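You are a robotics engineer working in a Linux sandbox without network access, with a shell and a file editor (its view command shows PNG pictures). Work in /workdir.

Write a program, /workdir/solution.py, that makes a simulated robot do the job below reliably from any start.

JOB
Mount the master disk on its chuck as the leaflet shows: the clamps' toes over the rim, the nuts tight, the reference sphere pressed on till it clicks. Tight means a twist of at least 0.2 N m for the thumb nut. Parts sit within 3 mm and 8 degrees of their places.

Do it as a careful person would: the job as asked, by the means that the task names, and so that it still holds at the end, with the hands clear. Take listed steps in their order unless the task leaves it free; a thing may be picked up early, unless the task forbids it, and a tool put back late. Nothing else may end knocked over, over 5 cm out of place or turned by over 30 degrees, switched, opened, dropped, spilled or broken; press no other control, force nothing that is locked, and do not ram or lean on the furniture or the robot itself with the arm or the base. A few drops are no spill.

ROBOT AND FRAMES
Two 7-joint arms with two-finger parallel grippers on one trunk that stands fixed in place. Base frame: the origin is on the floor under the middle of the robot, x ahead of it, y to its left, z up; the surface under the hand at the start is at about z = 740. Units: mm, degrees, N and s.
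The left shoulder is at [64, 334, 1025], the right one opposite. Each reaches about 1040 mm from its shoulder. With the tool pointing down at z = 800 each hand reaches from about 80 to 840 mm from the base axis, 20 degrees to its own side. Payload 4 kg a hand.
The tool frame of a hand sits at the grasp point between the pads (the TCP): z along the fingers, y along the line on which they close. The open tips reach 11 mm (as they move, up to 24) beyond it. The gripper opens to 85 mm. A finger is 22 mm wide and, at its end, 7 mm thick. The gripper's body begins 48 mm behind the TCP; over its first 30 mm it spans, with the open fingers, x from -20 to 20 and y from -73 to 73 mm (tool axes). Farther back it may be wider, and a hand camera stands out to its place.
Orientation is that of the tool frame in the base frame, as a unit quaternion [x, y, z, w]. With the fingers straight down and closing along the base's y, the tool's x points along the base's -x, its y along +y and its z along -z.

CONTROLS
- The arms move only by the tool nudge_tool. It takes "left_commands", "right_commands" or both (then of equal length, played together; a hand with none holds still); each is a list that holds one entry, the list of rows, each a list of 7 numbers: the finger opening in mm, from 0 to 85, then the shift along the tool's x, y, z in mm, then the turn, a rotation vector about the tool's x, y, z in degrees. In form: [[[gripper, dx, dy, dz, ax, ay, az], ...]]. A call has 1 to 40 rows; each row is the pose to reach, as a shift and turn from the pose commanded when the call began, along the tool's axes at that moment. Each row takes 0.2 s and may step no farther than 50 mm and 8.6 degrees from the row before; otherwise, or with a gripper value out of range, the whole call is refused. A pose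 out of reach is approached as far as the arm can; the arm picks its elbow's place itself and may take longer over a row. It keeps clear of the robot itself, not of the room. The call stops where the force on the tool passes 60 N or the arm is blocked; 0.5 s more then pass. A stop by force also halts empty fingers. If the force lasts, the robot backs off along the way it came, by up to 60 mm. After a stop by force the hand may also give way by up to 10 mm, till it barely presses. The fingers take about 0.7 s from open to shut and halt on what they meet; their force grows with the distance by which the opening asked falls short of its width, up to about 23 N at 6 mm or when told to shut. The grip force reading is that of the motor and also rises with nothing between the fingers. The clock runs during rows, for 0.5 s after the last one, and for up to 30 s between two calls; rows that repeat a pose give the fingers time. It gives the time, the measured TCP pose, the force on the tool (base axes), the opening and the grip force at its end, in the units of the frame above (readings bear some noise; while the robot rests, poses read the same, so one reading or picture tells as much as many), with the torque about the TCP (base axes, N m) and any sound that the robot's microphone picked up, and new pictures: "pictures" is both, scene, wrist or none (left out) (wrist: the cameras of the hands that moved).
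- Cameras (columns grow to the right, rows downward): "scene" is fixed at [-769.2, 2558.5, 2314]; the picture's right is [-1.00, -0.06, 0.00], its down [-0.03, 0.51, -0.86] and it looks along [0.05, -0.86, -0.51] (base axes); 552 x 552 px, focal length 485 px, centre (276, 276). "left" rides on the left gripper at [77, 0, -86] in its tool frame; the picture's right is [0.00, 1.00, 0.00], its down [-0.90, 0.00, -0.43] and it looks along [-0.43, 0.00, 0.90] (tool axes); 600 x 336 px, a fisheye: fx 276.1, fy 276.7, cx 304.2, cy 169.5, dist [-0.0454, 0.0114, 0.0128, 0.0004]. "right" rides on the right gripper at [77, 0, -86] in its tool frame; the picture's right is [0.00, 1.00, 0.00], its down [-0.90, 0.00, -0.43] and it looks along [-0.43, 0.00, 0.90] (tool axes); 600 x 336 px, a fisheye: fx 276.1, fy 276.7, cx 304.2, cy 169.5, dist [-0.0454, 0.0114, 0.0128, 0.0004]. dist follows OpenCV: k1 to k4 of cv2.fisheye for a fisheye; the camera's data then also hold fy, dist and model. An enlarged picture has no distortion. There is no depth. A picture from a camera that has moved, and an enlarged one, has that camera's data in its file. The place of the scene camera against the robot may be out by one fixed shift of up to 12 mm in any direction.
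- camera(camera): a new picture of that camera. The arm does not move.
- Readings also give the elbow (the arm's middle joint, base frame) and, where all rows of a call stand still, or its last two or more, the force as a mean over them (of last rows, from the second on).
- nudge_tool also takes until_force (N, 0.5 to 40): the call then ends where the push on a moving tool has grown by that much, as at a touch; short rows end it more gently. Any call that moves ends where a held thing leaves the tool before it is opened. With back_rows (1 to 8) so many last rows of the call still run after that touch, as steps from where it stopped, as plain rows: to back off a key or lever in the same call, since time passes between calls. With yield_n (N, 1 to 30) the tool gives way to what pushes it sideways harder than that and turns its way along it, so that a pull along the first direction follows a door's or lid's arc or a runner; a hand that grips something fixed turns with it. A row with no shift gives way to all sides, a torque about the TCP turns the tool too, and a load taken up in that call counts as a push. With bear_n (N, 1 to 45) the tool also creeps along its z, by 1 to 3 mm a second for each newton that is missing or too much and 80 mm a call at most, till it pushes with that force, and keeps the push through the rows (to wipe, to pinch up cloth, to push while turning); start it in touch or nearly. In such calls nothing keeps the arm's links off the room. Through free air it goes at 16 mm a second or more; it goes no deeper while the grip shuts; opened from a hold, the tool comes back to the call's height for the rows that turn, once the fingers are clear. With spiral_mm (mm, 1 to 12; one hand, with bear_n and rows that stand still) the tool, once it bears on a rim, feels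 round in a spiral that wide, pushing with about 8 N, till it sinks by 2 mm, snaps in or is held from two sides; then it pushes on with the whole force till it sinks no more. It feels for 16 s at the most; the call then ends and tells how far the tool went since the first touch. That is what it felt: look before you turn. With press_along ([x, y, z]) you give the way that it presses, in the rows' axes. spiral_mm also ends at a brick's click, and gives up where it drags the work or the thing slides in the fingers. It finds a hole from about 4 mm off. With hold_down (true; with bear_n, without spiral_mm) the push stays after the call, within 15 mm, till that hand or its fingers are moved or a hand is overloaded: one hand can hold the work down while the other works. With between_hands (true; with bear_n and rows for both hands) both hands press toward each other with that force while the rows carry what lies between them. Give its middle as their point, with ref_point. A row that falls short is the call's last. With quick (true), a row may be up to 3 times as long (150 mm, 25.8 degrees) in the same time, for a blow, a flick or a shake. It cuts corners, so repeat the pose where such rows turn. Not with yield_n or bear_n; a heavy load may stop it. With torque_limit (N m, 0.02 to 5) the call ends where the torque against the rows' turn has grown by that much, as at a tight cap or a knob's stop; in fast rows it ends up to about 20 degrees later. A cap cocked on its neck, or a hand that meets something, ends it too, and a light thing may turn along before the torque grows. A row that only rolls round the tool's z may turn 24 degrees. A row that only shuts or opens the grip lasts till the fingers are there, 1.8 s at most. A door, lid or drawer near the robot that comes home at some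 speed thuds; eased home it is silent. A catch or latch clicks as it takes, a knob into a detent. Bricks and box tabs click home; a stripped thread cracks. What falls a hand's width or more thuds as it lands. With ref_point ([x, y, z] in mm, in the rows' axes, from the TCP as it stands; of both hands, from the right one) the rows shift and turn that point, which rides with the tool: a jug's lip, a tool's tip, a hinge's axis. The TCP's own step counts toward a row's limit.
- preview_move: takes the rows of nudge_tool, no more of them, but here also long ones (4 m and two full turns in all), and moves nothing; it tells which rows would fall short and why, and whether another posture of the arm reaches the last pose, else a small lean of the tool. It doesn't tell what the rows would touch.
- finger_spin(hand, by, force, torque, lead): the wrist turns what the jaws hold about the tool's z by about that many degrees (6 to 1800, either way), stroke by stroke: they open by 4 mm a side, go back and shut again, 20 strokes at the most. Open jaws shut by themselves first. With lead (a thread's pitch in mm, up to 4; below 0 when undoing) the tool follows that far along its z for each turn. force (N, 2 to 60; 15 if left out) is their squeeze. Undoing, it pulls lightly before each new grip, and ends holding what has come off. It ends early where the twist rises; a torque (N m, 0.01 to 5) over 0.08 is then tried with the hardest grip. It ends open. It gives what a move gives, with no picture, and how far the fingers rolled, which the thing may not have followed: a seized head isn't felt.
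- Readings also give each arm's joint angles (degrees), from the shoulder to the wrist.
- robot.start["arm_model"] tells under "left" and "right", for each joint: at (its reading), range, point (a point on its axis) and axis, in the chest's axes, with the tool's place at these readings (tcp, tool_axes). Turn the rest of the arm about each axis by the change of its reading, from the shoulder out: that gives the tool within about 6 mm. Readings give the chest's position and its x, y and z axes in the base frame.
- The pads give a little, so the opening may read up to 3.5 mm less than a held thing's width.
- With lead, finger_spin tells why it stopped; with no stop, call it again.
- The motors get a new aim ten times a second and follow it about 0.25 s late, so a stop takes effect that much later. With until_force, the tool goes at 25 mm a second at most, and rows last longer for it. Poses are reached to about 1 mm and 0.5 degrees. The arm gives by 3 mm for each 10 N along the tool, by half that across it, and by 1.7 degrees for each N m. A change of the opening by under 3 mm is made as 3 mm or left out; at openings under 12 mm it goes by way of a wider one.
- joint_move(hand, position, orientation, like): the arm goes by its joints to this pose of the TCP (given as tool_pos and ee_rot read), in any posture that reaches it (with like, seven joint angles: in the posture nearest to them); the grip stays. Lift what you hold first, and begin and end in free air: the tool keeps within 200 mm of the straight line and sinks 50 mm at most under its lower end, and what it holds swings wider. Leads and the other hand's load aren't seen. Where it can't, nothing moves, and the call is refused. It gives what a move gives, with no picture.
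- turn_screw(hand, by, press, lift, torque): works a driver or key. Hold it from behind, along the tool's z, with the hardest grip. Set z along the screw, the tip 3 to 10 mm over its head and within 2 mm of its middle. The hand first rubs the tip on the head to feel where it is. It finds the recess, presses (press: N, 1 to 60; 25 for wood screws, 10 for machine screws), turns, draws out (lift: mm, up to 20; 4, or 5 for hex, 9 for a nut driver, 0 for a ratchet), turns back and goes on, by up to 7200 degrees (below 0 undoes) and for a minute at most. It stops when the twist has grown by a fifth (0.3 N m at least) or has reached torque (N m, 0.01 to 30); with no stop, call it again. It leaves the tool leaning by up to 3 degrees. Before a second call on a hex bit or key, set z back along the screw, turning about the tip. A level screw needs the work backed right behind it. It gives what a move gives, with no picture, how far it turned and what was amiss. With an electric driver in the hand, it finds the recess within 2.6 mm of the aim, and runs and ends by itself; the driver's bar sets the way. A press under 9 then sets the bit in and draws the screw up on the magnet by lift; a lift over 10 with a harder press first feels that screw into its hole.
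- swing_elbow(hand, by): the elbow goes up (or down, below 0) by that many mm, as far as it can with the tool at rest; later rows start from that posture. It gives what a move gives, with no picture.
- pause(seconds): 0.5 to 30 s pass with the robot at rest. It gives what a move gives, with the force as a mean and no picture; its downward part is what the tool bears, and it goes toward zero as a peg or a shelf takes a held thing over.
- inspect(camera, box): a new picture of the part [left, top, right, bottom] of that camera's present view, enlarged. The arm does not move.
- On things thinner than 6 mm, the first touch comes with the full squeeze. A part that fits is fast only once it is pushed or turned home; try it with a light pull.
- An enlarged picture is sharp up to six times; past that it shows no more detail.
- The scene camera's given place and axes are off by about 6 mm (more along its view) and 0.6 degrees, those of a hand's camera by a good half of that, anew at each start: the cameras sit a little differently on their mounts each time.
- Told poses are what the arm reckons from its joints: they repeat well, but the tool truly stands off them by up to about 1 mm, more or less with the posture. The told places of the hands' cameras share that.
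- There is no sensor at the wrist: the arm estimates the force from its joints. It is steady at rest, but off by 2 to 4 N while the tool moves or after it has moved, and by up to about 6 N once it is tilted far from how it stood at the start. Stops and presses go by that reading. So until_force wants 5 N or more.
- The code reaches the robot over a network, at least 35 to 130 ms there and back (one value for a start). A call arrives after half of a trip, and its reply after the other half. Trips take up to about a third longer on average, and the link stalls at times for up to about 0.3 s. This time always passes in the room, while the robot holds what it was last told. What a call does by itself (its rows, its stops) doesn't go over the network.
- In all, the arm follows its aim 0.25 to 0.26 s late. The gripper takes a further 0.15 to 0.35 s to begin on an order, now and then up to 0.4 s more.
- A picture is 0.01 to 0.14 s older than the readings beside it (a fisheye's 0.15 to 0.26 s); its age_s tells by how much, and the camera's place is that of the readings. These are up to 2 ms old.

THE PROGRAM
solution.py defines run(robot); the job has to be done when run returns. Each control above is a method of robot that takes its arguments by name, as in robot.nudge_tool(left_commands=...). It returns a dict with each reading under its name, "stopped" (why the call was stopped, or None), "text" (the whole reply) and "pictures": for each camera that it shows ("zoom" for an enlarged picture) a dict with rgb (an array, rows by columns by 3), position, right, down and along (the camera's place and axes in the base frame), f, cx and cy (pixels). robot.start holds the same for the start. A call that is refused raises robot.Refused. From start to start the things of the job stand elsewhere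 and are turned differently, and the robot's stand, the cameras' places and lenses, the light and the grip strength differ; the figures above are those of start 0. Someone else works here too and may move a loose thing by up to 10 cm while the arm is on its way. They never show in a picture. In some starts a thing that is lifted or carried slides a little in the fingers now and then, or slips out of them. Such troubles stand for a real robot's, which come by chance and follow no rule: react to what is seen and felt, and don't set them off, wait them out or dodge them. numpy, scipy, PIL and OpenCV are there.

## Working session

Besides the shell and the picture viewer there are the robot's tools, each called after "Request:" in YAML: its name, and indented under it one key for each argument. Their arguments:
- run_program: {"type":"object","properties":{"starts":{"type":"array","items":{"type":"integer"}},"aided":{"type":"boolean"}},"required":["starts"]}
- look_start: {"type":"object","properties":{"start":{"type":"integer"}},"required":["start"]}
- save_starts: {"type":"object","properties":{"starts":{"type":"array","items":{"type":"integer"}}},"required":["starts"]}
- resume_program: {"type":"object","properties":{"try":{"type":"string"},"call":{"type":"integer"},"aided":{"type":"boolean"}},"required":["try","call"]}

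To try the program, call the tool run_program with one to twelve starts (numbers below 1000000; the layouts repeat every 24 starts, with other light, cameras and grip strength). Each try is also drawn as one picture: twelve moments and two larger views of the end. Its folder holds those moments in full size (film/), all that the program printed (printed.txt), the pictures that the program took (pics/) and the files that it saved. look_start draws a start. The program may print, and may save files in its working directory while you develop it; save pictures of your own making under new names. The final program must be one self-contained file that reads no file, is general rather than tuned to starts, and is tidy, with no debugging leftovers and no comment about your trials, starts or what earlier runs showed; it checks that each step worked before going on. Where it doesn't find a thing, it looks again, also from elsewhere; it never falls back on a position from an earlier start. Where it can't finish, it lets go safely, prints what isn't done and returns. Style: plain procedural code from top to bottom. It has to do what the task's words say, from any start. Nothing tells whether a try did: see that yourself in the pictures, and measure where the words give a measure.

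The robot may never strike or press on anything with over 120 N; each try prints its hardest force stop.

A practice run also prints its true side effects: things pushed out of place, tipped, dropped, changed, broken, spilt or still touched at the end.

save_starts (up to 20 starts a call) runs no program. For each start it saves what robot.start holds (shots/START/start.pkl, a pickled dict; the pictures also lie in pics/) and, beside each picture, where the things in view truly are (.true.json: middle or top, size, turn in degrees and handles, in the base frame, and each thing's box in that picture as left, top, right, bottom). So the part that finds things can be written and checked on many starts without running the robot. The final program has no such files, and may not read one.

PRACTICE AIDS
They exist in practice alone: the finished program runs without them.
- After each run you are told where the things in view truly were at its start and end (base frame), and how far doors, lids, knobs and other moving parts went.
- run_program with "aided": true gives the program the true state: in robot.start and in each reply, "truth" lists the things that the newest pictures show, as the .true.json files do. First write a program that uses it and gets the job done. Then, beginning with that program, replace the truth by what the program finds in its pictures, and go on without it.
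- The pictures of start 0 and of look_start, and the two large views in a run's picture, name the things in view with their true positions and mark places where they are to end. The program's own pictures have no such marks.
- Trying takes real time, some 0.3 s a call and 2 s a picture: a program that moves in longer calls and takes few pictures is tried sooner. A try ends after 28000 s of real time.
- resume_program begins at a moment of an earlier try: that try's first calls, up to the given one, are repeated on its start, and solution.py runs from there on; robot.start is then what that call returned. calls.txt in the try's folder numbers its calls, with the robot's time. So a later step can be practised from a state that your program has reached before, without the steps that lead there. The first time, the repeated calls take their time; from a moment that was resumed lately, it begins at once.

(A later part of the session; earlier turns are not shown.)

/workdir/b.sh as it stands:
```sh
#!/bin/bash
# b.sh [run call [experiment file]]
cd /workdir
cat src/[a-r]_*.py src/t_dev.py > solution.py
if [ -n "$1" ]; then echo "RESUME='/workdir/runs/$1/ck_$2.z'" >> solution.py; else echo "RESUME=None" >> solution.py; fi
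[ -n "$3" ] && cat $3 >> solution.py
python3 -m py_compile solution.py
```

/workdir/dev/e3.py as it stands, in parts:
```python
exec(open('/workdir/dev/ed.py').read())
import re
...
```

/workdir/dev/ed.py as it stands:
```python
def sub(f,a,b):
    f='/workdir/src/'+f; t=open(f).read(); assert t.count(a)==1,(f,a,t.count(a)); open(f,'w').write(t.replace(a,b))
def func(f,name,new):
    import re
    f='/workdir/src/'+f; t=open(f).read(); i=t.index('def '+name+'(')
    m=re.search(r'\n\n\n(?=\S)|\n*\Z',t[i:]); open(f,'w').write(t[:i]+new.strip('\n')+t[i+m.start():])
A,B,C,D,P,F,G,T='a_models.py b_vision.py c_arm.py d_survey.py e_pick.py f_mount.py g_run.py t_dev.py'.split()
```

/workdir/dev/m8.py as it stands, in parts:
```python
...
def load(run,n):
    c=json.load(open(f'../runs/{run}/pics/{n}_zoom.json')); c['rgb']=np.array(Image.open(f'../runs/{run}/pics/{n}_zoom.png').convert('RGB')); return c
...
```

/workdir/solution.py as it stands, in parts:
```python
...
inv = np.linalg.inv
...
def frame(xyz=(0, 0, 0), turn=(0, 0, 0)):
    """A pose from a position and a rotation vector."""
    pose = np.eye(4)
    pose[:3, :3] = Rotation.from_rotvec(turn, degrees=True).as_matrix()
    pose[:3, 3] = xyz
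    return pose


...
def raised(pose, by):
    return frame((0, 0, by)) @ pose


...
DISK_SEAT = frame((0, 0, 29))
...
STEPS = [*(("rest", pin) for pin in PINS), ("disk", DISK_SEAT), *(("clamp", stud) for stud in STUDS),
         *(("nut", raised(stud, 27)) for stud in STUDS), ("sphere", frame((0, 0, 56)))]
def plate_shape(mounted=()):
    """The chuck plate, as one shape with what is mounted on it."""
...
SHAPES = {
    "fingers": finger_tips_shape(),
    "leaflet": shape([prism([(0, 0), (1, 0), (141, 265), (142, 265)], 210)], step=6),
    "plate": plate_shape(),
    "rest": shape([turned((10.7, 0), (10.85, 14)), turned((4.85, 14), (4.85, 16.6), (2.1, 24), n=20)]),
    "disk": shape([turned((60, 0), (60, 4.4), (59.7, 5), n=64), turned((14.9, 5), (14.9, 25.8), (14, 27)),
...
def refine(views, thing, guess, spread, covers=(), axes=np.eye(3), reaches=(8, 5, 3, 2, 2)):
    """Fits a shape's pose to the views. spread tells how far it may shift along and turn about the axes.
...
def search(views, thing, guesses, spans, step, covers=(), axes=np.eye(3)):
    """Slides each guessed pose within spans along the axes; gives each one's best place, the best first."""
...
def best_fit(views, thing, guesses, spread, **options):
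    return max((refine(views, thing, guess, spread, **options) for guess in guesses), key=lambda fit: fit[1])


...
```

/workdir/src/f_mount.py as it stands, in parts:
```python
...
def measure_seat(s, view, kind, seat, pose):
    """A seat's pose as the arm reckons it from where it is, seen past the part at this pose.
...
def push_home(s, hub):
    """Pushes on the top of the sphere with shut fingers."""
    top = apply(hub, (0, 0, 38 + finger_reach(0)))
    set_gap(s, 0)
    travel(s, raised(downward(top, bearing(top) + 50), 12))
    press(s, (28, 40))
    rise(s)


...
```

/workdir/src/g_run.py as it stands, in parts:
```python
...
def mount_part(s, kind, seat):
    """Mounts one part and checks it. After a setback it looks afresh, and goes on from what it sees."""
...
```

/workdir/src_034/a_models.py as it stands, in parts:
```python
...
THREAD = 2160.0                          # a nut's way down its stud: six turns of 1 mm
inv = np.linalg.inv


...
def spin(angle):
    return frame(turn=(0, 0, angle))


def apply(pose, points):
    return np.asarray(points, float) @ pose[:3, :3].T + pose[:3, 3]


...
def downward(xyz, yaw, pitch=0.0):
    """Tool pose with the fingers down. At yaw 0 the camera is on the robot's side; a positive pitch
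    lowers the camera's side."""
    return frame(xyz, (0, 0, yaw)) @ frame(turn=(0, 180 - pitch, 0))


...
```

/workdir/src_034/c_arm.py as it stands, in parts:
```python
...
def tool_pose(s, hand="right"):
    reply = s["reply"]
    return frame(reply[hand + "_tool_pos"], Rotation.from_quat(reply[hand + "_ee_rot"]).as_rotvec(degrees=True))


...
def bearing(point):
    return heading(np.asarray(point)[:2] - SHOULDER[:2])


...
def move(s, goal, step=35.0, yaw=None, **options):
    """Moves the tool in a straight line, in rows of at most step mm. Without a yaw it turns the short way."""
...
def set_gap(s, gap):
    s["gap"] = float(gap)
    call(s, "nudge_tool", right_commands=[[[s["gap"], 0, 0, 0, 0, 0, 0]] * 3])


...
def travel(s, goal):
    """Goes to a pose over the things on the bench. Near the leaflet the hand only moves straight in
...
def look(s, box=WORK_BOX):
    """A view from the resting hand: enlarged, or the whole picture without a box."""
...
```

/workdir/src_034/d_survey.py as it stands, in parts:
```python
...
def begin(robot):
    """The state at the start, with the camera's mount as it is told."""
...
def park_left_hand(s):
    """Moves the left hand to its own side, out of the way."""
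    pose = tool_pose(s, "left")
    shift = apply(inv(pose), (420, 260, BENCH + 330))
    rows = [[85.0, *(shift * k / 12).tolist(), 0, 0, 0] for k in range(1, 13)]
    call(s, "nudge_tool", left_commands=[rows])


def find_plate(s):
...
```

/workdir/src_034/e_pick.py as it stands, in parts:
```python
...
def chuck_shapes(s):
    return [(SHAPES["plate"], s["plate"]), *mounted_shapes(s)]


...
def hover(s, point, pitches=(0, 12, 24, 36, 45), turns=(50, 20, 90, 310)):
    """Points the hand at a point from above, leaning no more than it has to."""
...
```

Request:
run_program:
  starts: [126,127,129,130,131,135,136,137,140,141,142,143]

```text
start 126: the program ran to its end; ended at 1655 s after 751 calls; force stops 0; side effects: none; picture: runs/037_start126/film.png
truly, at the start (base frame, mm): chuck plate middle [727.0, -364.0, 765.0], turned -93.0 degrees; disk rest middle [586.0, -360.0, 752.0], turned 70.0 degrees; disk rest middle [805.0, -198.0, 752.0], turned -137.0 degrees; disk rest middle [563.0, -253.0, 752.0], turned -99.0 degrees; master disk middle [693.0, -161.0, 765.0], turned -78.0 degrees; toe clamp middle [763.0, -634.0, 753.0], turned -41.0 degrees; toe clamp middle [556.0, -413.0, 753.0], turned -28.0 degrees; toe clamp middle [603.0, -610.0, 753.0], turned 102.0 degrees; thumb nut middle [745.0, -734.0, 747.0], turned 19.0 degrees; thumb nut middle [605.0, -528.0, 747.0], turned 68.0 degrees; thumb nut middle [757.0, -516.0, 747.0], turned 168.0 degrees; reference sphere middle [661.0, -555.0, 750.0], turned -125.0 degrees; slotted holder middle [600.0, -50.0, 757.0], turned -90.0 degrees; gold flat middle [648.0, 35.0, 768.0], turned -90.0 degrees; slotted holder middle [670.0, -50.0, 757.0], turned -90.0 degrees; blue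 lens middle [686.0, 35.0, 768.0], turned -90.0 degrees
truly, at the end (base frame, mm): chuck plate middle [727.0, -364.0, 765.0], turned -93.0 degrees; disk rest middle [756.0, -423.0, 768.0], turned 67.0 degrees; disk rest middle [763.0, -309.0, 768.0], turned -143.0 degrees; disk rest middle [662.0, -360.0, 768.0], turned -111.0 degrees; master disk middle [729.0, -364.0, 787.0], turned -91.0 degrees; toe clamp middle [687.0, -424.0, 769.0], turned -123.0 degrees; toe clamp middle [694.0, -300.0, 769.0], turned 117.0 degrees; toe clamp middle [799.0, -368.0, 769.0], turned -4.0 degrees; thumb nut middle [682.0, -432.0, 790.0], turned 87.0 degrees; thumb nut middle [690.0, -292.0, 790.0], turned -105.0 degrees; thumb nut middle [808.0, -369.0, 790.0], turned -72.0 degrees; reference sphere middle [729.0, -364.0, 816.0], turned -163.0 degrees; breadboard middle [705.0, 235.0, 752.0], turned -90.0 degrees; gold flat middle [648.0, 35.0, 768.0], turned -90.0 degrees
All parts are mounted.

start 127: the program ran to its end; ended at 1594 s after 714 calls; force stops 0; side effects: none; picture: runs/037_start127/film.png
truly, at the start (base frame, mm): chuck plate middle [643.0, -365.0, 765.0], turned -97.0 degrees; disk rest middle [347.0, -337.0, 752.0], turned 53.0 degrees; disk rest middle [438.0, -244.0, 752.0], turned -51.0 degrees; disk rest middle [504.0, -154.0, 752.0], turned 3.0 degrees; master disk middle [669.0, -146.0, 763.0], turned -90.0 degrees; toe clamp middle [491.0, -386.0, 753.0], turned 85.0 degrees; toe clamp middle [569.0, -514.0, 753.0], turned 138.0 degrees; toe clamp middle [466.0, -496.0, 753.0], turned 48.0 degrees; thumb nut middle [675.0, -645.0, 747.0], turned 80.0 degrees; thumb nut middle [522.0, -687.0, 747.0], turned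 -143.0 degrees; thumb nut middle [381.0, -399.0, 747.0], turned -49.0 degrees; reference sphere middle [564.0, -640.0, 750.0], turned -178.0 degrees; slotted holder middle [570.0, -50.0, 757.0], turned -90.0 degrees; slotted holder middle [500.0, -50.0, 757.0], turned -90.0 degrees; gold flat middle [548.0, 35.0, 768.0], turned -90.0 degrees; blue lens middle [586.0, 35.0, 768.0], turned -90.0 degrees
truly, at the end (base frame, mm): chuck plate middle [642.0, -365.0, 765.0], turned -97.0 degrees; disk rest middle [578.0, -357.0, 768.0], turned 55.0 degrees; disk rest middle [668.0, -426.0, 768.0], turned -69.0 degrees; disk rest middle [683.0, -314.0, 768.0], turned -21.0 degrees; master disk middle [642.0, -365.0, 787.0], turned -103.0 degrees; toe clamp middle [615.0, -299.0, 769.0], turned 112.0 degrees; toe clamp middle [714.0, -375.0, 769.0], turned -8.0 degrees; toe clamp middle [598.0, -424.0, 769.0], turned -127.0 degrees; thumb nut middle [723.0, -376.0, 790.0], turned -103.0 degrees; thumb nut middle [611.0, -291.0, 790.0], turned 59.0 degrees; thumb nut middle [593.0, -430.0, 790.0], turned 105.0 degrees; reference sphere middle [642.0, -365.0, 816.0], turned 121.0 degrees; breadboard middle [605.0, 235.0, 752.0], turned -90.0 degrees; gold flat middle [548.0, 35.0, 768.0], turned -90.0 degrees; blue lens middle [586.0, 35.0, 768.0], turned -90.0 degrees; white screen middle [624.0, 35.0, 768.0], turned -90.0 degrees
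All parts are mounted.

start 129: the program ran to its end; ended at 1518 s after 693 calls; force stops 0; side effects: none; picture: runs/037_start129/film.png
truly, at the start (base frame, mm): chuck plate middle [655.0, -430.0, 765.0], turned -90.0 degrees; disk rest middle [492.0, -267.0, 752.0], turned -1.0 degrees; disk rest middle [505.0, -350.0, 752.0], turned -61.0 degrees; disk rest middle [601.0, -197.0, 752.0], turned 24.0 degrees; master disk middle [710.0, -240.0, 765.0], turned 96.0 degrees; toe clamp middle [380.0, -532.0, 753.0], turned -126.0 degrees; toe clamp middle [601.0, -567.0, 753.0], turned -150.0 degrees; toe clamp middle [658.0, -688.0, 753.0], turned -118.0 degrees; thumb nut middle [603.0, -796.0, 747.0], turned 86.0 degrees; thumb nut middle [613.0, -749.0, 747.0], turned 121.0 degrees; thumb nut middle [767.0, -592.0, 747.0], turned 17.0 degrees; reference sphere middle [705.0, -563.0, 750.0], turned 41.0 degrees; slotted holder middle [550.0, -100.0, 757.0], turned -90.0 degrees; gold flat middle [598.0, -15.0, 768.0], turned -90.0 degrees; blue lens middle [636.0, -15.0, 768.0], turned -90.0 degrees; slotted holder middle [620.0, -100.0, 757.0], turned -90.0 degrees
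truly, at the end (base frame, mm): chuck plate middle [655.0, -430.0, 765.0], turned -90.0 degrees; disk rest middle [590.0, -430.0, 768.0], turned -21.0 degrees; disk rest middle [688.0, -487.0, 768.0], turned -68.0 degrees; disk rest middle [688.0, -373.0, 768.0], turned 10.0 degrees; master disk middle [655.0, -430.0, 787.0], turned 77.0 degrees; toe clamp middle [619.0, -367.0, 769.0], turned 120.0 degrees; toe clamp middle [619.0, -492.0, 769.0], turned -120.0 degrees; toe clamp middle [728.0, -430.0, 769.0], turned 0.0 degrees; thumb nut middle [736.0, -430.0, 790.0], turned -146.0 degrees; thumb nut middle [614.0, -500.0, 790.0], turned -64.0 degrees; thumb nut middle [615.0, -360.0, 790.0], turned -135.0 degrees; reference sphere middle [655.0, -430.0, 816.0], turned 86.0 degrees; breadboard middle [655.0, 185.0, 752.0], turned -90.0 degrees; gold flat middle [598.0, -15.0, 768.0], turned -90.0 degrees
All parts are mounted.

start 130: the program ran to its end; ended at 1798 s after 813 calls; force stops 0; side effects: none; picture: runs/037_start130/film.png
truly, at the start (base frame, mm): chuck plate middle [611.0, -482.0, 765.0], turned -93.0 degrees; disk rest middle [391.0, -426.0, 752.0], turned -62.0 degrees; disk rest middle [474.0, -425.0, 752.0], turned -31.0 degrees; disk rest middle [338.0, -218.0, 752.0], turned -90.0 degrees; master disk middle [698.0, -257.0, 764.0], turned 84.0 degrees; toe clamp middle [622.0, -718.0, 753.0], turned 69.0 degrees; toe clamp middle [467.0, -605.0, 753.0], turned -113.0 degrees; toe clamp middle [413.0, -744.0, 753.0], turned 128.0 degrees; thumb nut middle [509.0, -341.0, 747.0], turned 168.0 degrees; thumb nut middle [547.0, -726.0, 747.0], turned -163.0 degrees; thumb nut middle [405.0, -635.0, 747.0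], turned 87.0 degrees; reference sphere middle [486.0, -700.0, 750.0], turned 116.0 degrees; gold flat middle [548.0, -65.0, 768.0], turned -90.0 degrees; slotted holder middle [500.0, -150.0, 757.0], turned -90.0 degrees; blue lens middle [586.0, -65.0, 768.0], turned -90.0 degrees; slotted holder middle [570.0, -150.0, 757.0], turned -90.0 degrees
truly, at the end (base frame, mm): chuck plate middle [611.0, -482.0, 765.0], turned -93.0 degrees; disk rest middle [546.0, -478.0, 768.0], turned 10.0 degrees; disk rest middle [641.0, -540.0, 768.0], turned -47.0 degrees; disk rest middle [647.0, -426.0, 768.0], turned -124.0 degrees; master disk middle [613.0, -482.0, 787.0], turned 59.0 degrees; toe clamp middle [684.0, -485.0, 769.0], turned -3.0 degrees; toe clamp middle [578.0, -417.0, 769.0], turned 117.0 degrees; toe clamp middle [572.0, -543.0, 769.0], turned -122.0 degrees; thumb nut middle [574.0, -410.0, 790.0], turned -23.0 degrees; thumb nut middle [567.0, -550.0, 790.0], turned 16.0 degrees; thumb nut middle [692.0, -486.0, 790.0], turned -85.0 degrees; reference sphere middle [613.0, -482.0, 816.0], turned 110.0 degrees; breadboard middle [605.0, 135.0, 752.0], turned -90.0 degrees
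All parts are mounted.

start 131: the program ran to its end; ended at 1724 s after 741 calls; force stops 0; side effects: none; picture: runs/037_start131/film.png
truly, at the start (base frame, mm): chuck plate middle [716.0, -412.0, 765.0], turned -90.0 degrees; disk rest middle [545.0, -116.0, 752.0], turned 163.0 degrees; disk rest middle [458.0, -260.0, 752.0], turned 167.0 degrees; disk rest middle [572.0, -304.0, 752.0], turned 169.0 degrees; master disk middle [652.0, -202.0, 765.0], turned -174.0 degrees; toe clamp middle [770.0, -639.0, 753.0], turned 170.0 degrees; toe clamp middle [668.0, -586.0, 753.0], turned 168.0 degrees; toe clamp middle [540.0, -623.0, 753.0], turned 94.0 degrees; thumb nut middle [515.0, -305.0, 747.0], turned 171.0 degrees; thumb nut middle [528.0, -498.0, 747.0], turned 110.0 degrees; thumb nut middle [811.0, -710.0, 747.0], turned 4.0 degrees; reference sphere middle [861.0, -656.0, 750.0], turned -167.0 degrees; slotted holder middle [600.0, -50.0, 757.0], turned -90.0 degrees; gold flat middle [648.0, 35.0, 768.0], turned -90.0 degrees; slotted holder middle [670.0, -50.0, 757.0], turned -90.0 degrees; blue lens middle [686.0, 35.0, 768.0], turned -90.0 degrees
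truly, at the end (base frame, mm): chuck plate middle [716.0, -412.0, 765.0], turned -90.0 degrees; disk rest middle [749.0, -355.0, 768.0], turned 135.0 degrees; disk rest middle [651.0, -411.0, 768.0], turned 149.0 degrees; disk rest middle [749.0, -469.0, 768.0], turned 147.0 degrees; master disk middle [716.0, -411.0, 787.0], turned 169.0 degrees; toe clamp middle [680.0, -348.0, 769.0], turned 119.0 degrees; toe clamp middle [679.0, -474.0, 769.0], turned -121.0 degrees; toe clamp middle [789.0, -412.0, 769.0], turned 0.0 degrees; thumb nut middle [797.0, -412.0, 790.0], turned -41.0 degrees; thumb nut middle [676.0, -341.0, 790.0], turned -67.0 degrees; thumb nut middle [675.0, -481.0, 790.0], turned 54.0 degrees; reference sphere middle [716.0, -411.0, 816.0], turned 75.0 degrees; breadboard middle [705.0, 235.0, 752.0], turned -90.0 degrees; gold flat middle [648.0, 35.0, 768.0], turned -90.0 degrees
All parts are mounted.

start 135: the program ran to its end; ended at 1721 s after 797 calls; force stops 0; side effects: none; picture: runs/037_start135/film.png
truly, at the start (base frame, mm): chuck plate middle [617.0, -383.0, 765.0], turned -79.0 degrees; disk rest middle [371.0, -348.0, 752.0], turned -93.0 degrees; disk rest middle [450.0, -198.0, 752.0], turned 122.0 degrees; disk rest middle [471.0, -260.0, 752.0], turned 93.0 degrees; master disk middle [588.0, -169.0, 765.0], turned 73.0 degrees; toe clamp middle [398.0, -297.0, 753.0], turned 136.0 degrees; toe clamp middle [601.0, -581.0, 753.0], turned 81.0 degrees; toe clamp middle [703.0, -681.0, 753.0], turned 115.0 degrees; thumb nut middle [446.0, -620.0, 747.0], turned -164.0 degrees; thumb nut middle [549.0, -660.0, 747.0], turned 52.0 degrees; thumb nut middle [344.0, -409.0, 747.0], turned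 -98.0 degrees; reference sphere middle [358.0, -492.0, 750.0], turned 13.0 degrees; slotted holder middle [500.0, -50.0, 757.0], turned -90.0 degrees; gold flat middle [548.0, 35.0, 768.0], turned -90.0 degrees; slotted holder middle [570.0, -50.0, 757.0], turned -90.0 degrees; blue lens middle [586.0, 35.0, 768.0], turned -90.0 degrees
truly, at the end (base frame, mm): chuck plate middle [617.0, -383.0, 765.0], turned -79.0 degrees; disk rest middle [639.0, -321.0, 768.0], turned -87.0 degrees; disk rest middle [553.0, -395.0, 768.0], turned 90.0 degrees; disk rest middle [660.0, -432.0, 768.0], turned 119.0 degrees; master disk middle [619.0, -382.0, 787.0], turned 58.0 degrees; toe clamp middle [570.0, -327.0, 769.0], turned 131.0 degrees; toe clamp middle [688.0, -369.0, 769.0], turned 11.0 degrees; toe clamp middle [593.0, -451.0, 769.0], turned -110.0 degrees; thumb nut middle [697.0, -368.0, 790.0], turned 36.0 degrees; thumb nut middle [591.0, -459.0, 790.0], turned -124.0 degrees; thumb nut middle [565.0, -321.0, 790.0], turned 84.0 degrees; reference sphere middle [619.0, -382.0, 816.0], turned 90.0 degrees; breadboard middle [605.0, 235.0, 752.0], turned -90.0 degrees; gold flat middle [548.0, 35.0, 768.0], turned -90.0 degrees; blue lens middle [586.0, 35.0, 768.0], turned -90.0 degrees; white screen middle [624.0, 35.0, 768.0], turned -90.0 degrees
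All parts are mounted.

start 136: the program ran to its end; ended at 1686 s after 734 calls; force stops 0; side effects: none; picture: runs/037_start136/film.png
truly, at the start (base frame, mm): chuck plate middle [736.0, -405.0, 765.0], turned -178.0 degrees; disk rest middle [557.0, -215.0, 752.0], turned 88.0 degrees; disk rest middle [554.0, -344.0, 752.0], turned -168.0 degrees; disk rest middle [593.0, -257.0, 752.0], turned 131.0 degrees; master disk middle [770.0, -212.0, 764.0], turned -81.0 degrees; toe clamp middle [579.0, -605.0, 753.0], turned -24.0 degrees; toe clamp middle [522.0, -427.0, 753.0], turned 63.0 degrees; toe clamp middle [642.0, -644.0, 753.0], turned 46.0 degrees; thumb nut middle [520.0, -733.0, 747.0], turned 174.0 degrees; thumb nut middle [615.0, -714.0, 747.0], turned -58.0 degrees; thumb nut middle [490.0, -566.0, 747.0], turned -34.0 degrees; reference sphere middle [726.0, -709.0, 750.0], turned -134.0 degrees; slotted holder middle [600.0, -100.0, 757.0], turned -90.0 degrees; gold flat middle [648.0, -15.0, 768.0], turned -90.0 degrees; blue lens middle [686.0, -15.0, 768.0], turned -90.0 degrees; slotted holder middle [670.0, -100.0, 757.0], turned -90.0 degrees
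truly, at the end (base frame, mm): chuck plate middle [736.0, -405.0, 765.0], turned -178.0 degrees; disk rest middle [734.0, -339.0, 768.0], turned 78.0 degrees; disk rest middle [794.0, -436.0, 768.0], turned -172.0 degrees; disk rest middle [681.0, -439.0, 768.0], turned 112.0 degrees; master disk middle [738.0, -404.0, 787.0], turned -66.0 degrees; toe clamp middle [673.0, -371.0, 769.0], turned 152.0 degrees; toe clamp middle [739.0, -477.0, 769.0], turned -89.0 degrees; toe clamp middle [798.0, -368.0, 769.0], turned 31.0 degrees; thumb nut middle [665.0, -367.0, 790.0], turned 10.0 degrees; thumb nut middle [739.0, -486.0, 790.0], turned 124.0 degrees; thumb nut middle [805.0, -363.0, 790.0], turned 139.0 degrees; reference sphere middle [738.0, -404.0, 816.0], turned 79.0 degrees; breadboard middle [705.0, 185.0, 752.0], turned -90.0 degrees
All parts are mounted.

start 137: the program ran to its end; ended at 1784 s after 798 calls; force stops 0; side effects: none; picture: runs/037_start137/film.png
truly, at the start (base frame, mm): chuck plate middle [657.0, -443.0, 765.0], turned -91.0 degrees; disk rest middle [508.0, -475.0, 752.0], turned 91.0 degrees; disk rest middle [498.0, -378.0, 752.0], turned 96.0 degrees; disk rest middle [441.0, -364.0, 752.0], turned -76.0 degrees; master disk middle [674.0, -224.0, 765.0], turned 119.0 degrees; toe clamp middle [734.0, -583.0, 753.0], turned 158.0 degrees; toe clamp middle [488.0, -601.0, 753.0], turned -65.0 degrees; toe clamp middle [558.0, -674.0, 753.0], turned 153.0 degrees; thumb nut middle [661.0, -710.0, 747.0], turned 74.0 degrees; thumb nut middle [660.0, -605.0, 747.0], turned 158.0 degrees; thumb nut middle [428.0, -494.0, 747.0], turned 17.0 degrees; reference sphere middle [662.0, -656.0,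 750.0], turned 5.0 degrees; slotted holder middle [550.0, -100.0, 757.0], turned -90.0 degrees; gold flat middle [598.0, -15.0, 768.0], turned -90.0 degrees; blue lens middle [636.0, -15.0, 768.0], turned -90.0 degrees; slotted holder middle [620.0, -100.0, 757.0], turned -90.0 degrees
truly, at the end (base frame, mm): chuck plate middle [656.0, -443.0, 765.0], turned -91.0 degrees; disk rest middle [688.0, -501.0, 768.0], turned 96.0 degrees; disk rest middle [691.0, -387.0, 768.0], turned 97.0 degrees; disk rest middle [591.0, -441.0, 768.0], turned -82.0 degrees; master disk middle [659.0, -443.0, 787.0], turned 98.0 degrees; toe clamp middle [619.0, -504.0, 769.0], turned -121.0 degrees; toe clamp middle [622.0, -379.0, 769.0], turned 119.0 degrees; toe clamp middle [729.0, -444.0, 769.0], turned -1.0 degrees; thumb nut middle [618.0, -372.0, 790.0], turned -141.0 degrees; thumb nut middle [737.0, -445.0, 790.0], turned -29.0 degrees; thumb nut middle [614.0, -512.0, 790.0], turned 176.0 degrees; reference sphere middle [659.0, -443.0, 816.0], turned 40.0 degrees; breadboard middle [655.0, 185.0, 752.0], turned -90.0 degrees; gold flat middle [598.0, -15.0, 768.0], turned -90.0 degrees
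All parts are mounted.

start 140: the program ran to its end; ended at 1986 s after 893 calls; force stops 0; side effects: none; picture: runs/037_start140/film.png
truly, at the start (base frame, mm): chuck plate middle [728.0, -373.0, 765.0], turned -89.0 degrees; disk rest middle [641.0, -236.0, 752.0], turned -43.0 degrees; disk rest middle [508.0, -278.0, 752.0], turned 93.0 degrees; disk rest middle [472.0, -473.0, 752.0], turned -118.0 degrees; master disk middle [750.0, -172.0, 765.0], turned -98.0 degrees; toe clamp middle [630.0, -556.0, 753.0], turned -175.0 degrees; toe clamp middle [562.0, -582.0, 753.0], turned 93.0 degrees; toe clamp middle [700.0, -615.0, 753.0], turned -129.0 degrees; thumb nut middle [646.0, -670.0, 747.0], turned 178.0 degrees; thumb nut middle [788.0, -582.0, 747.0], turned -16.0 degrees; thumb nut middle [578.0, -484.0, 747.0], turned 121.0 degrees; reference sphere middle [514.0, -397.0, 750.0], turned 96.0 degrees; slotted holder middle [600.0, -50.0, 757.0], turned -90.0 degrees; gold flat middle [648.0, 35.0, 768.0], turned -90.0 degrees; slotted holder middle [670.0, -50.0, 757.0], turned -90.0 degrees; blue lens middle [686.0, 35.0, 768.0], turned -90.0 degrees
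truly, at the end (base frame, mm): chuck plate middle [728.0, -373.0, 765.0], turned -89.0 degrees; disk rest middle [760.0, -315.0, 768.0], turned -52.0 degrees; disk rest middle [663.0, -374.0, 768.0], turned 80.0 degrees; disk rest middle [763.0, -429.0, 768.0], turned -35.0 degrees; master disk middle [727.0, -372.0, 787.0], turned -113.0 degrees; toe clamp middle [694.0, -437.0, 769.0], turned -119.0 degrees; toe clamp middle [801.0, -371.0, 769.0], turned 2.0 degrees; toe clamp middle [690.0, -311.0, 769.0], turned 121.0 degrees; thumb nut middle [690.0, -444.0, 790.0], turned 3.0 degrees; thumb nut middle [686.0, -304.0, 790.0], turned 180.0 degrees; thumb nut middle [809.0, -371.0, 790.0], turned -62.0 degrees; reference sphere middle [727.0, -372.0, 816.0], turned 16.0 degrees; breadboard middle [705.0, 235.0, 752.0], turned -90.0 degrees; gold flat middle [648.0, 35.0, 768.0], turned -90.0 degrees
All parts are mounted.

start 141: the program ran to its end; ended at 1631 s after 744 calls; force stops 0; side effects: none; picture: runs/037_start141/film.png
truly, at the start (base frame, mm): chuck plate middle [652.0, -392.0, 765.0], turned -87.0 degrees; disk rest middle [446.0, -314.0, 752.0], turned -179.0 degrees; disk rest middle [501.0, -277.0, 752.0], turned -131.0 degrees; disk rest middle [396.0, -545.0, 752.0], turned -179.0 degrees; master disk middle [618.0, -159.0, 763.0], turned -96.0 degrees; toe clamp middle [468.0, -469.0, 753.0], turned 112.0 degrees; toe clamp middle [382.0, -416.0, 753.0], turned 25.0 degrees; toe clamp middle [587.0, -549.0, 753.0], turned -146.0 degrees; thumb nut middle [651.0, -562.0, 747.0], turned -109.0 degrees; thumb nut middle [499.0, -539.0, 747.0], turned -4.0 degrees; thumb nut middle [602.0, -615.0, 747.0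], turned -139.0 degrees; reference sphere middle [421.0, -705.0, 750.0], turned 61.0 degrees; slotted holder middle [570.0, -50.0, 757.0], turned -90.0 degrees; slotted holder middle [500.0, -50.0, 757.0], turned -90.0 degrees; gold flat middle [548.0, 35.0, 768.0], turned -90.0 degrees; blue lens middle [586.0, 35.0, 768.0], turned -90.0 degrees
truly, at the end (base frame, mm): chuck plate middle [652.0, -392.0, 765.0], turned -87.0 degrees; disk rest middle [688.0, -447.0, 768.0], turned 161.0 degrees; disk rest middle [587.0, -395.0, 768.0], turned -143.0 degrees; disk rest middle [683.0, -334.0, 768.0], turned -143.0 degrees; master disk middle [654.0, -392.0, 787.0], turned -112.0 degrees; toe clamp middle [613.0, -331.0, 769.0], turned 122.0 degrees; toe clamp middle [619.0, -455.0, 769.0], turned -117.0 degrees; toe clamp middle [725.0, -388.0, 769.0], turned 2.0 degrees; thumb nut middle [615.0, -464.0, 790.0], turned 56.0 degrees; thumb nut middle [733.0, -388.0, 790.0], turned 170.0 degrees; thumb nut middle [609.0, -323.0, 790.0], turned 41.0 degrees; reference sphere middle [654.0, -392.0, 816.0], turned 65.0 degrees; breadboard middle [605.0, 235.0, 752.0], turned -90.0 degrees; gold flat middle [548.0, 35.0, 768.0], turned -90.0 degrees; blue lens middle [586.0, 35.0, 768.0], turned -90.0 degrees; white screen middle [624.0, 35.0, 768.0], turned -90.0 degrees
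All parts are mounted.

start 142: the program ran to its end; ended at 1657 s after 738 calls; force stops 0; side effects: none; picture: runs/037_start142/film.png
truly, at the start (base frame, mm): chuck plate middle [645.0, -445.0, 765.0], turned -88.0 degrees; disk rest middle [568.0, -176.0, 752.0], turned 65.0 degrees; disk rest middle [549.0, -244.0, 752.0], turned 0.0 degrees; disk rest middle [506.0, -211.0, 752.0], turned -87.0 degrees; master disk middle [742.0, -214.0, 765.0], turned 82.0 degrees; toe clamp middle [506.0, -338.0, 753.0], turned -128.0 degrees; toe clamp middle [586.0, -597.0, 753.0], turned 62.0 degrees; toe clamp middle [500.0, -524.0, 753.0], turned 177.0 degrees; thumb nut middle [405.0, -538.0, 747.0], turned 95.0 degrees; thumb nut middle [469.0, -586.0, 747.0], turned 151.0 degrees; thumb nut middle [640.0, -621.0, 747.0], turned 63.0 degrees; reference sphere middle [762.0, -665.0, 750.0], turned 60.0 degrees; slotted holder middle [550.0, -100.0, 757.0], turned -90.0 degrees; gold flat middle [598.0, -15.0, 768.0], turned -90.0 degrees; slotted holder middle [620.0, -100.0, 757.0], turned -90.0 degrees; blue lens middle [636.0, -15.0, 768.0], turned -90.0 degrees
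truly, at the end (base frame, mm): chuck plate middle [645.0, -445.0, 765.0], turned -88.0 degrees; disk rest middle [676.0, -387.0, 768.0], turned 50.0 degrees; disk rest middle [680.0, -501.0, 768.0], turned -25.0 degrees; disk rest middle [580.0, -448.0, 768.0], turned -109.0 degrees; master disk middle [645.0, -446.0, 787.0], turned 61.0 degrees; toe clamp middle [611.0, -509.0, 769.0], turned -118.0 degrees; toe clamp middle [717.0, -443.0, 769.0], turned 2.0 degrees; toe clamp middle [606.0, -383.0, 769.0], turned 122.0 degrees; thumb nut middle [726.0, -442.0, 790.0], turned -77.0 degrees; thumb nut middle [602.0, -377.0, 790.0], turned -17.0 degrees; thumb nut middle [607.0, -517.0, 790.0], turned -117.0 degrees; reference sphere middle [645.0, -446.0, 816.0], turned 84.0 degrees; breadboard middle [655.0, 185.0, 752.0], turned -90.0 degrees; gold flat middle [598.0, -15.0, 768.0], turned -90.0 degrees
All parts are mounted.

start 143: the program ran to its end; ended at 1719 s after 777 calls; force stops 0; side effects: none; picture: runs/037_start143/film.png
truly, at the start (base frame, mm): chuck plate middle [616.0, -383.0, 765.0], turned -91.0 degrees; disk rest middle [422.0, -342.0, 752.0], turned -98.0 degrees; disk rest middle [417.0, -207.0, 752.0], turned -148.0 degrees; disk rest middle [627.0, -556.0, 752.0], turned 25.0 degrees; master disk middle [609.0, -185.0, 763.0], turned -76.0 degrees; toe clamp middle [548.0, -554.0, 753.0], turned -93.0 degrees; toe clamp middle [453.0, -556.0, 753.0], turned 101.0 degrees; toe clamp middle [730.0, -531.0, 753.0], turned 82.0 degrees; thumb nut middle [541.0, -723.0, 747.0], turned -30.0 degrees; thumb nut middle [478.0, -388.0, 747.0], turned -172.0 degrees; thumb nut middle [468.0, -502.0, 747.0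], turned 96.0 degrees; reference sphere middle [812.0, -653.0, 750.0], turned 170.0 degrees; slotted holder middle [500.0, -50.0, 757.0], turned -90.0 degrees; gold flat middle [548.0, 35.0, 768.0], turned -90.0 degrees; slotted holder middle [570.0, -50.0, 757.0], turned -90.0 degrees; blue lens middle [586.0, 35.0, 768.0], turned -90.0 degrees
truly, at the end (base frame, mm): chuck plate middle [616.0, -383.0, 765.0], turned -91.0 degrees; disk rest middle [551.0, -382.0, 768.0], turned -99.0 degrees; disk rest middle [650.0, -327.0, 768.0], turned -173.0 degrees; disk rest middle [648.0, -440.0, 768.0], turned 34.0 degrees; master disk middle [616.0, -382.0, 787.0], turned -91.0 degrees; toe clamp middle [689.0, -384.0, 769.0], turned -1.0 degrees; toe clamp middle [579.0, -445.0, 769.0], turned -120.0 degrees; toe clamp middle [581.0, -320.0, 769.0], turned 119.0 degrees; thumb nut middle [574.0, -453.0, 790.0], turned 156.0 degrees; thumb nut middle [576.0, -312.0, 790.0], turned 12.0 degrees; thumb nut middle [697.0, -384.0, 790.0], turned -89.0 degrees; reference sphere middle [616.0, -382.0, 816.0], turned 89.0 degrees; breadboard middle [605.0, 235.0, 752.0], turned -90.0 degrees; gold flat middle [548.0, 35.0, 768.0], turned -90.0 degrees; blue lens middle [586.0, 35.0, 768.0], turned -90.0 degrees; white screen middle [624.0, 35.0, 768.0], turned -90.0 degrees
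All parts are mounted.
```

```bash
cd /workdir && ls runs/037_start137/pics | tail -5; tail -12 runs/037_start137/calls.txt | cut -c1-200; cat runs/037_start137/pics/$(ls runs/037_start137/pics | grep json | tail -1) | cut -c1-600; for s in 27 29 32 38 42 28; do echo "== $s"; awk '/^SPHERE/{f=1} f' runs/034_start$s/log.txt | grep -E " seat |lower left|goal|snap|push home|INJECT|#" | grep -v slipped | cut -c1-200 | sed 's/the force on the tool changed by as much as was asked/FORCE/' | tail -12; done
```

```text
842_zoom.png
851_zoom.json
851_zoom.png
861_zoom.json
861_zoom.png
787 1764.5 s inspect
788 1765.9 s nudge_tool
789 1768.1 s nudge_tool
790 1772.0 s nudge_tool
791 1773.7 s nudge_tool
792 1775.3 s nudge_tool
793 1777.2 s nudge_tool
794 1778.4 s nudge_tool
795 1779.5 s pause
796 1779.7 s inspect
797 1781.5 s nudge_tool
798 1784.1 s nudge_tool
{"position": [569.6, -513.1, 932.5], "right": [-0.6329, 0.7742, -0.0038], "down": [0.5897, 0.4852, 0.6456], "along": [0.5017, 0.4063, -0.7636], "f": 465.1, "cx": 300.4, "cy": 324.9, "age_s": 0.169}
== 27
  # 709 nudge_tool row 8 : FORCE  pos [479.8, -580.3, 766.9] F [0.8, -0.6, 0.6] gap 22.1
  lower left -0.39 [0.12, -0.02]
  lower left -2.74 [-0.19, 0.19]
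  lower left -3.34 [-0.71, 0.25]
  # 726 nudge_tool row 7 : FORCE  pos [485.1, -584.6, 763.0] F [1.6, -1.9, 1.5] gap 21.4
  lower left -0.14 [0.29, 0.35]
  lower left -2.45 [-0.17, -0.05]
 v 70 seat [-0.11, -0.14, -0.04] 0.8
 goal [601.5, -419.6, 825.7] off [-0.3, -0.4, 10.7] call 745
  lower left -1.0 [-0.1, 0.4]
  # 747 nudge_tool row 16 : FORCE {'heard': 'snap'} pos [602.7, -419.0, 821.3] F [0.5, -0.1, 2.9] gap 21.1
 v 71 seat [1.19, 0.24, -0.23] 0.87
== 29
  lower left -1.06 [0.35, 0.1]
  lower left -3.04 [0.07, 0.12]
  lower left -0.34 [0.47, 0.42]
  lower left -3.33 [0.08, -0.02]
 v 81 seat [-0.21, 0.37, -0.19] 0.85
 goal [617.72, -384.08, 824.24] off [0.28, -0.02, 10.86] call 779
  lower left -0.74 [0.48, 0.28]
  # 781 nudge_tool row 16 : FORCE {'heard': 'snap'} pos [619.2, -383.9, 820.9] F [0.0, -1.4, 4.4] gap 21.5
 v 82 seat [1.92, 0.04, -0.15] 0.85
== 32
 v 80 seat [0.24, -0.65, 0.02] 0.85
 goal [666.52, -357.38, 824.42] off [-0.22, 0.28, 11.38] call 740
  lower left -1.02 [0.38, -0.62]
 INJECT sphere
  # 750 joint_move   pos [430.0, -540.6, 1070.1] F [1.6, 0.0, 1.1] gap 85.1
  # 755 joint_move   pos [429.9, -539.8, 1070.0] F [1.1, 0.9, 0.6] gap 85.1
  # 766 joint_move   pos [430.8, -540.1, 1070.3] F [1.8, -0.1, 0.5] gap 85.1
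  # 771 joint_move   pos [430.0, -539.7, 1070.2] F [1.7, -0.4, 0.2] gap 85.1
 v 88 seat [1.01, -0.28, -0.24] 0.9
 push home
  # 784 nudge_tool  {'heard': 'snap'} pos [668.1, -356.9, 857.8] F [-4.3, -0.6, 27.1] gap 0.0
 v 89 seat [1.9, 0.23, -0.15] 0.88
== 38
  lower left -3.78 [0.08, 0.42]
  # 680 nudge_tool row 7 : FORCE  pos [488.1, -545.7, 763.1] F [-0.5, 4.8, 0.8] gap 21.3
  lower left 0.42 [0.48, 0.12]
  lower left -3.3 [-0.4, 0.15]
 v 68 seat [0.18, -0.51, 0.2] 0.84
 goal [668.62, -444.38, 824.51] off [0.48, 0.48, 10.39] call 701
  lower left -1.01 [-0.12, -0.22]
 INJECT sphere
 v 76 seat [0.86, -0.13, -0.11] 0.89
 push home
  # 737 nudge_tool  {'heard': 'snap'} pos [670.0, -444.0, 857.7] F [-5.7, 1.7, 26.4] gap 0.0
 v 77 seat [1.55, -0.15, -0.09] 0.88
== 42
  # 684 nudge_tool row 7 : FORCE  pos [500.4, -560.3, 767.6] F [0.5, -0.5, 3.2] gap 22.0
  lower left 0.01 [0.37, -0.29]
  lower left -2.79 [0.33, 0.19]
  lower left -3.81 [-0.85, -0.89]
  # 701 nudge_tool row 7 : FORCE  pos [530.3, -569.4, 764.8] F [-1.9, -1.7, 2.1] gap 21.1
  lower left 1.29 [-0.15, -0.49]
  lower left -2.82 [1.14, 0.09]
 v 71 seat [0.24, -0.84, 0.06] 0.84
 goal [607.39, -378.35, 825.76] off [-0.19, 0.25, 11.04] call 720
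  lower left -0.96 [0.31, 0.25]
  # 722 nudge_tool row 15 : FORCE {'heard': 'snap'} pos [607.7, -377.8, 821.7] F [-0.1, 3.6, 3.6] gap 21.1
 v 72 seat [0.88, -0.48, -0.19] 0.89
== 28
  lower left -2.6 [-0.09, 0.84]
  lower left -4.74 [-0.18, -0.59]
  lower left 0.06 [0.12, -0.29]
  lower left -2.12 [0.07, -0.01]
 v 68 seat [0.18, -0.58, -0.01] 0.85
 goal [674.66, -411.88, 825.63] off [0.54, 0.48, 11.37] call 699
  lower left -1.03 [0.34, -0.52]
  # 701 nudge_tool row 17 : FORCE  pos [675.6, -412.4, 821.2] F [-0.5, 1.5, 2.7] gap 22.0
  # 702 nudge_tool row 16 : FORCE  pos [675.9, -412.3, 821.1] F [-1.0, 1.3, 3.4] gap 22.0
 push home
  # 708 nudge_tool  {'heard': 'snap'} pos [676.7, -412.6, 858.2] F [-5.2, 1.5, 25.0] gap 0.0
 v 69 seat [1.46, -0.05, -0.23] 0.86
```

```bash
cd /workdir && cp solution.py dev/final_037.py && cat > dev/fin_meas.py <<'EOF'
import sys,glob,json,re
exec(open('/workdir/dev/final_037.py').read())
from PIL import Image
run=sys.argv[1]
for arg in sys.argv[2:]:
    st,x,y,yaw=arg.split(','); d=f'/workdir/runs/{run}_start{st}'
    f=sorted(glob.glob(d+'/pics/*zoom.json'),key=lambda p:int(p.split('/')[-1].split('_')[0]))[-1]
    j=json.load(open(f)); v=dict(j,rgb=np.array(Image.open(f[:-4]+'png').convert('RGB')),covers=[])
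    v['eye']=frame(j['position'],Rotation.from_matrix(np.c_[j['right'],j['down'],j['along']]).as_rotvec(degrees=True))
    g=frame((float(x),float(y),740),(0,0,float(yaw)+90))
    whole=plate_shape([st_ for st_ in STEPS if st_[0] in('clamp','nut','rest')])
    cov=lambda p:[(SHAPES['disk'],p@DISK_SEAT),(SHAPES['sphere'],p@STEPS[-1][1])]
    gs=search([v],whole,[raised(g,dz) for dz in range(-8,9,2)],(12,12,0),1,cov(g))
    p,sp=best_fit([v],whole,gs[:3],(5,5,5,0.7,0.7,1),covers=cov(g)); p,sp=refine([v],whole,p,(2,2,2,.5,.5,.5),cov(p),reaches=(3,2,2))
    c=[(SHAPES[k],p@s_) for k,s_ in STEPS if k!='disk']
    q,sq=refine([v],SHAPES['disk'],p@DISK_SEAT,(2,2,0.15,.1,.1,.01),c,axes=p[:3,:3],reaches=(12,8,5,3,2,2))
    o=(inv(p@DISK_SEAT)@q)[:3,3]
    print(st,'disk offset',o.round(2),'len',np.linalg.norm(o).round(2),'support',round(sp,2),round(sq,2))
EOF
python3 dev/fin_meas.py 037 126,727,-364,-93 127,642,-365,-97 129,655,-430,-90 130,611,-482,-93 131,716,-412,-90 135,617,-383,-79 136,736,-405,-178 137,656,-443,-91 140,728,-373,-89 141,652,-392,-87 142,645,-445,-88 143,616,-383,-91; grep -E "^SPHERE" runs/034_start{27,29,37,42,28}/log.txt
```

```text
126 disk offset [ 2.16  0.09 -0.07] len 2.17 support 0.79 0.86
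127 disk offset [-0.25  0.6  -0.05] len 0.65 support 0.76 0.89
129 disk offset [ 0.46 -0.4  -0.06] len 0.61 support 0.74 0.88
130 disk offset [ 2.22 -0.02 -0.03] len 2.22 support 0.75 0.85
131 disk offset [ 0.21  0.9  -0.06] len 0.93 support 0.76 0.88
135 disk offset [ 1.28  0.46 -0.05] len 1.36 support 0.77 0.86
136 disk offset [-1.32  1.31 -0.02] len 1.86 support 0.68 0.86
137 disk offset [ 2.37 -0.13 -0.05] len 2.38 support 0.73 0.87
140 disk offset [-1.2   0.44 -0.04] len 1.28 support 0.68 0.85
141 disk offset [ 2.12 -0.2  -0.06] len 2.13 support 0.75 0.87
142 disk offset [ 0.57 -0.93 -0.04] len 1.09 support 0.72 0.86
143 disk offset [-0.07  0.83 -0.04] len 0.83 support 0.7 0.86
runs/034_start27/log.txt:SPHERE 10 call 693
runs/034_start29/log.txt:SPHERE 10 call 741
runs/034_start37/log.txt:SPHERE 10 call 642
runs/034_start42/log.txt:SPHERE 10 call 668
runs/034_start28/log.txt:SPHERE 10 call 642
```

View /workdir/runs/037_start137/pics/861_zoom.png

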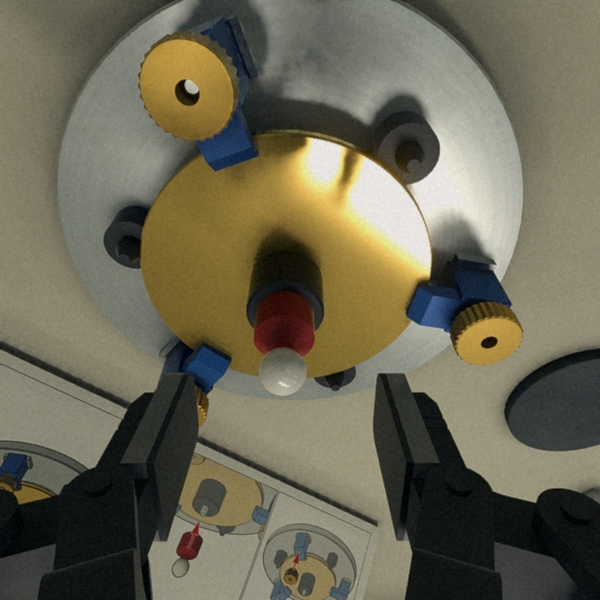

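```bash
cd /workdir && cp -r src src_037 && cat > /tmp/e1.py <<'EOF'
exec(open('/workdir/dev/ed.py').read())
sub(A,'inv = np.linalg.inv\n','SLANT = 0.2                              # how far the arm bends outward for each mm that it gives under a press\ninv = np.linalg.inv\n')
func(F,'press','''
def pressing(tool, depth):
    """A tool pose that much deeper in a press. The way slants toward the shoulder, so that the bending
    arm doesn't drag the disk outward."""
    return frame(-depth * (SLANT * spin(bearing(tool[:3, 3]))[:3, 0] + (0, 0, 1))) @ tool


def press(s, forces):
    """Presses down with one force after the other, till it clicks."""
    for force in forces:
        move(s, pressing(tool_pose(s), 30), step=1.5, until_force=force)
        if "snap" in s["heard"] or "click" in s["heard"]:
            s["fast"] = True
            return
''')
sub(F,'travel(s, raised(downward(top, bearing(top) + 50), 12))','travel(s, pressing(downward(top, bearing(top) + 50), -12))')
EOF
python3 /tmp/e1.py && cat > dev/x8.py <<'EOF'
def real_run(robot):
    G=globals(); s=begin(robot); park_left_hand(s); find_plate(s)
    def rel(tag):
        set_gap(s,50); hover(s, apply(s["plate"], (0, 0, 71)), (15, 25)); v=look(s)
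        p=measure_seat(s,v,'disk',np.eye(4),s['plate']@DISK_SEAT)
        q,sq=refine([v],SHAPES['disk'],p@DISK_SEAT,(2,2,0.15,.1,.1,.01),[c for c in chuck_shapes(s) if c[0] is not SHAPES['disk']],reaches=(12,8,5,3,2,2))
        o=(q-p@DISK_SEAT)[:3,3]@spin(bearing(p[:3,3]))[:3,:3]
        print(tag,'out %.2f side %.2f'%tuple(o[:2]),round(sq,2)); return q
    for kind,seat in STEPS[:4]: mount_part(s,kind,seat); s['mounted'].append((kind,seat))
    s['clear']=108.; rel('before')
    G['SLANT']=0.2; kind,seat=STEPS[-1]; mount_part(s,kind,seat); s['mounted'].append((kind,seat))
    q=rel('sphere 0.2 '+str(s['fast'])+' grip '+str(CK['gf']))
    for k in (0.2,0.35,0.1,0.0):
        G['SLANT']=k; push_home(s,q@inv(DISK_SEAT)@seat); q=rel(f'push {k}')
EOF
./b.sh "" "" dev/x8.py
```

```text
(no output)
```

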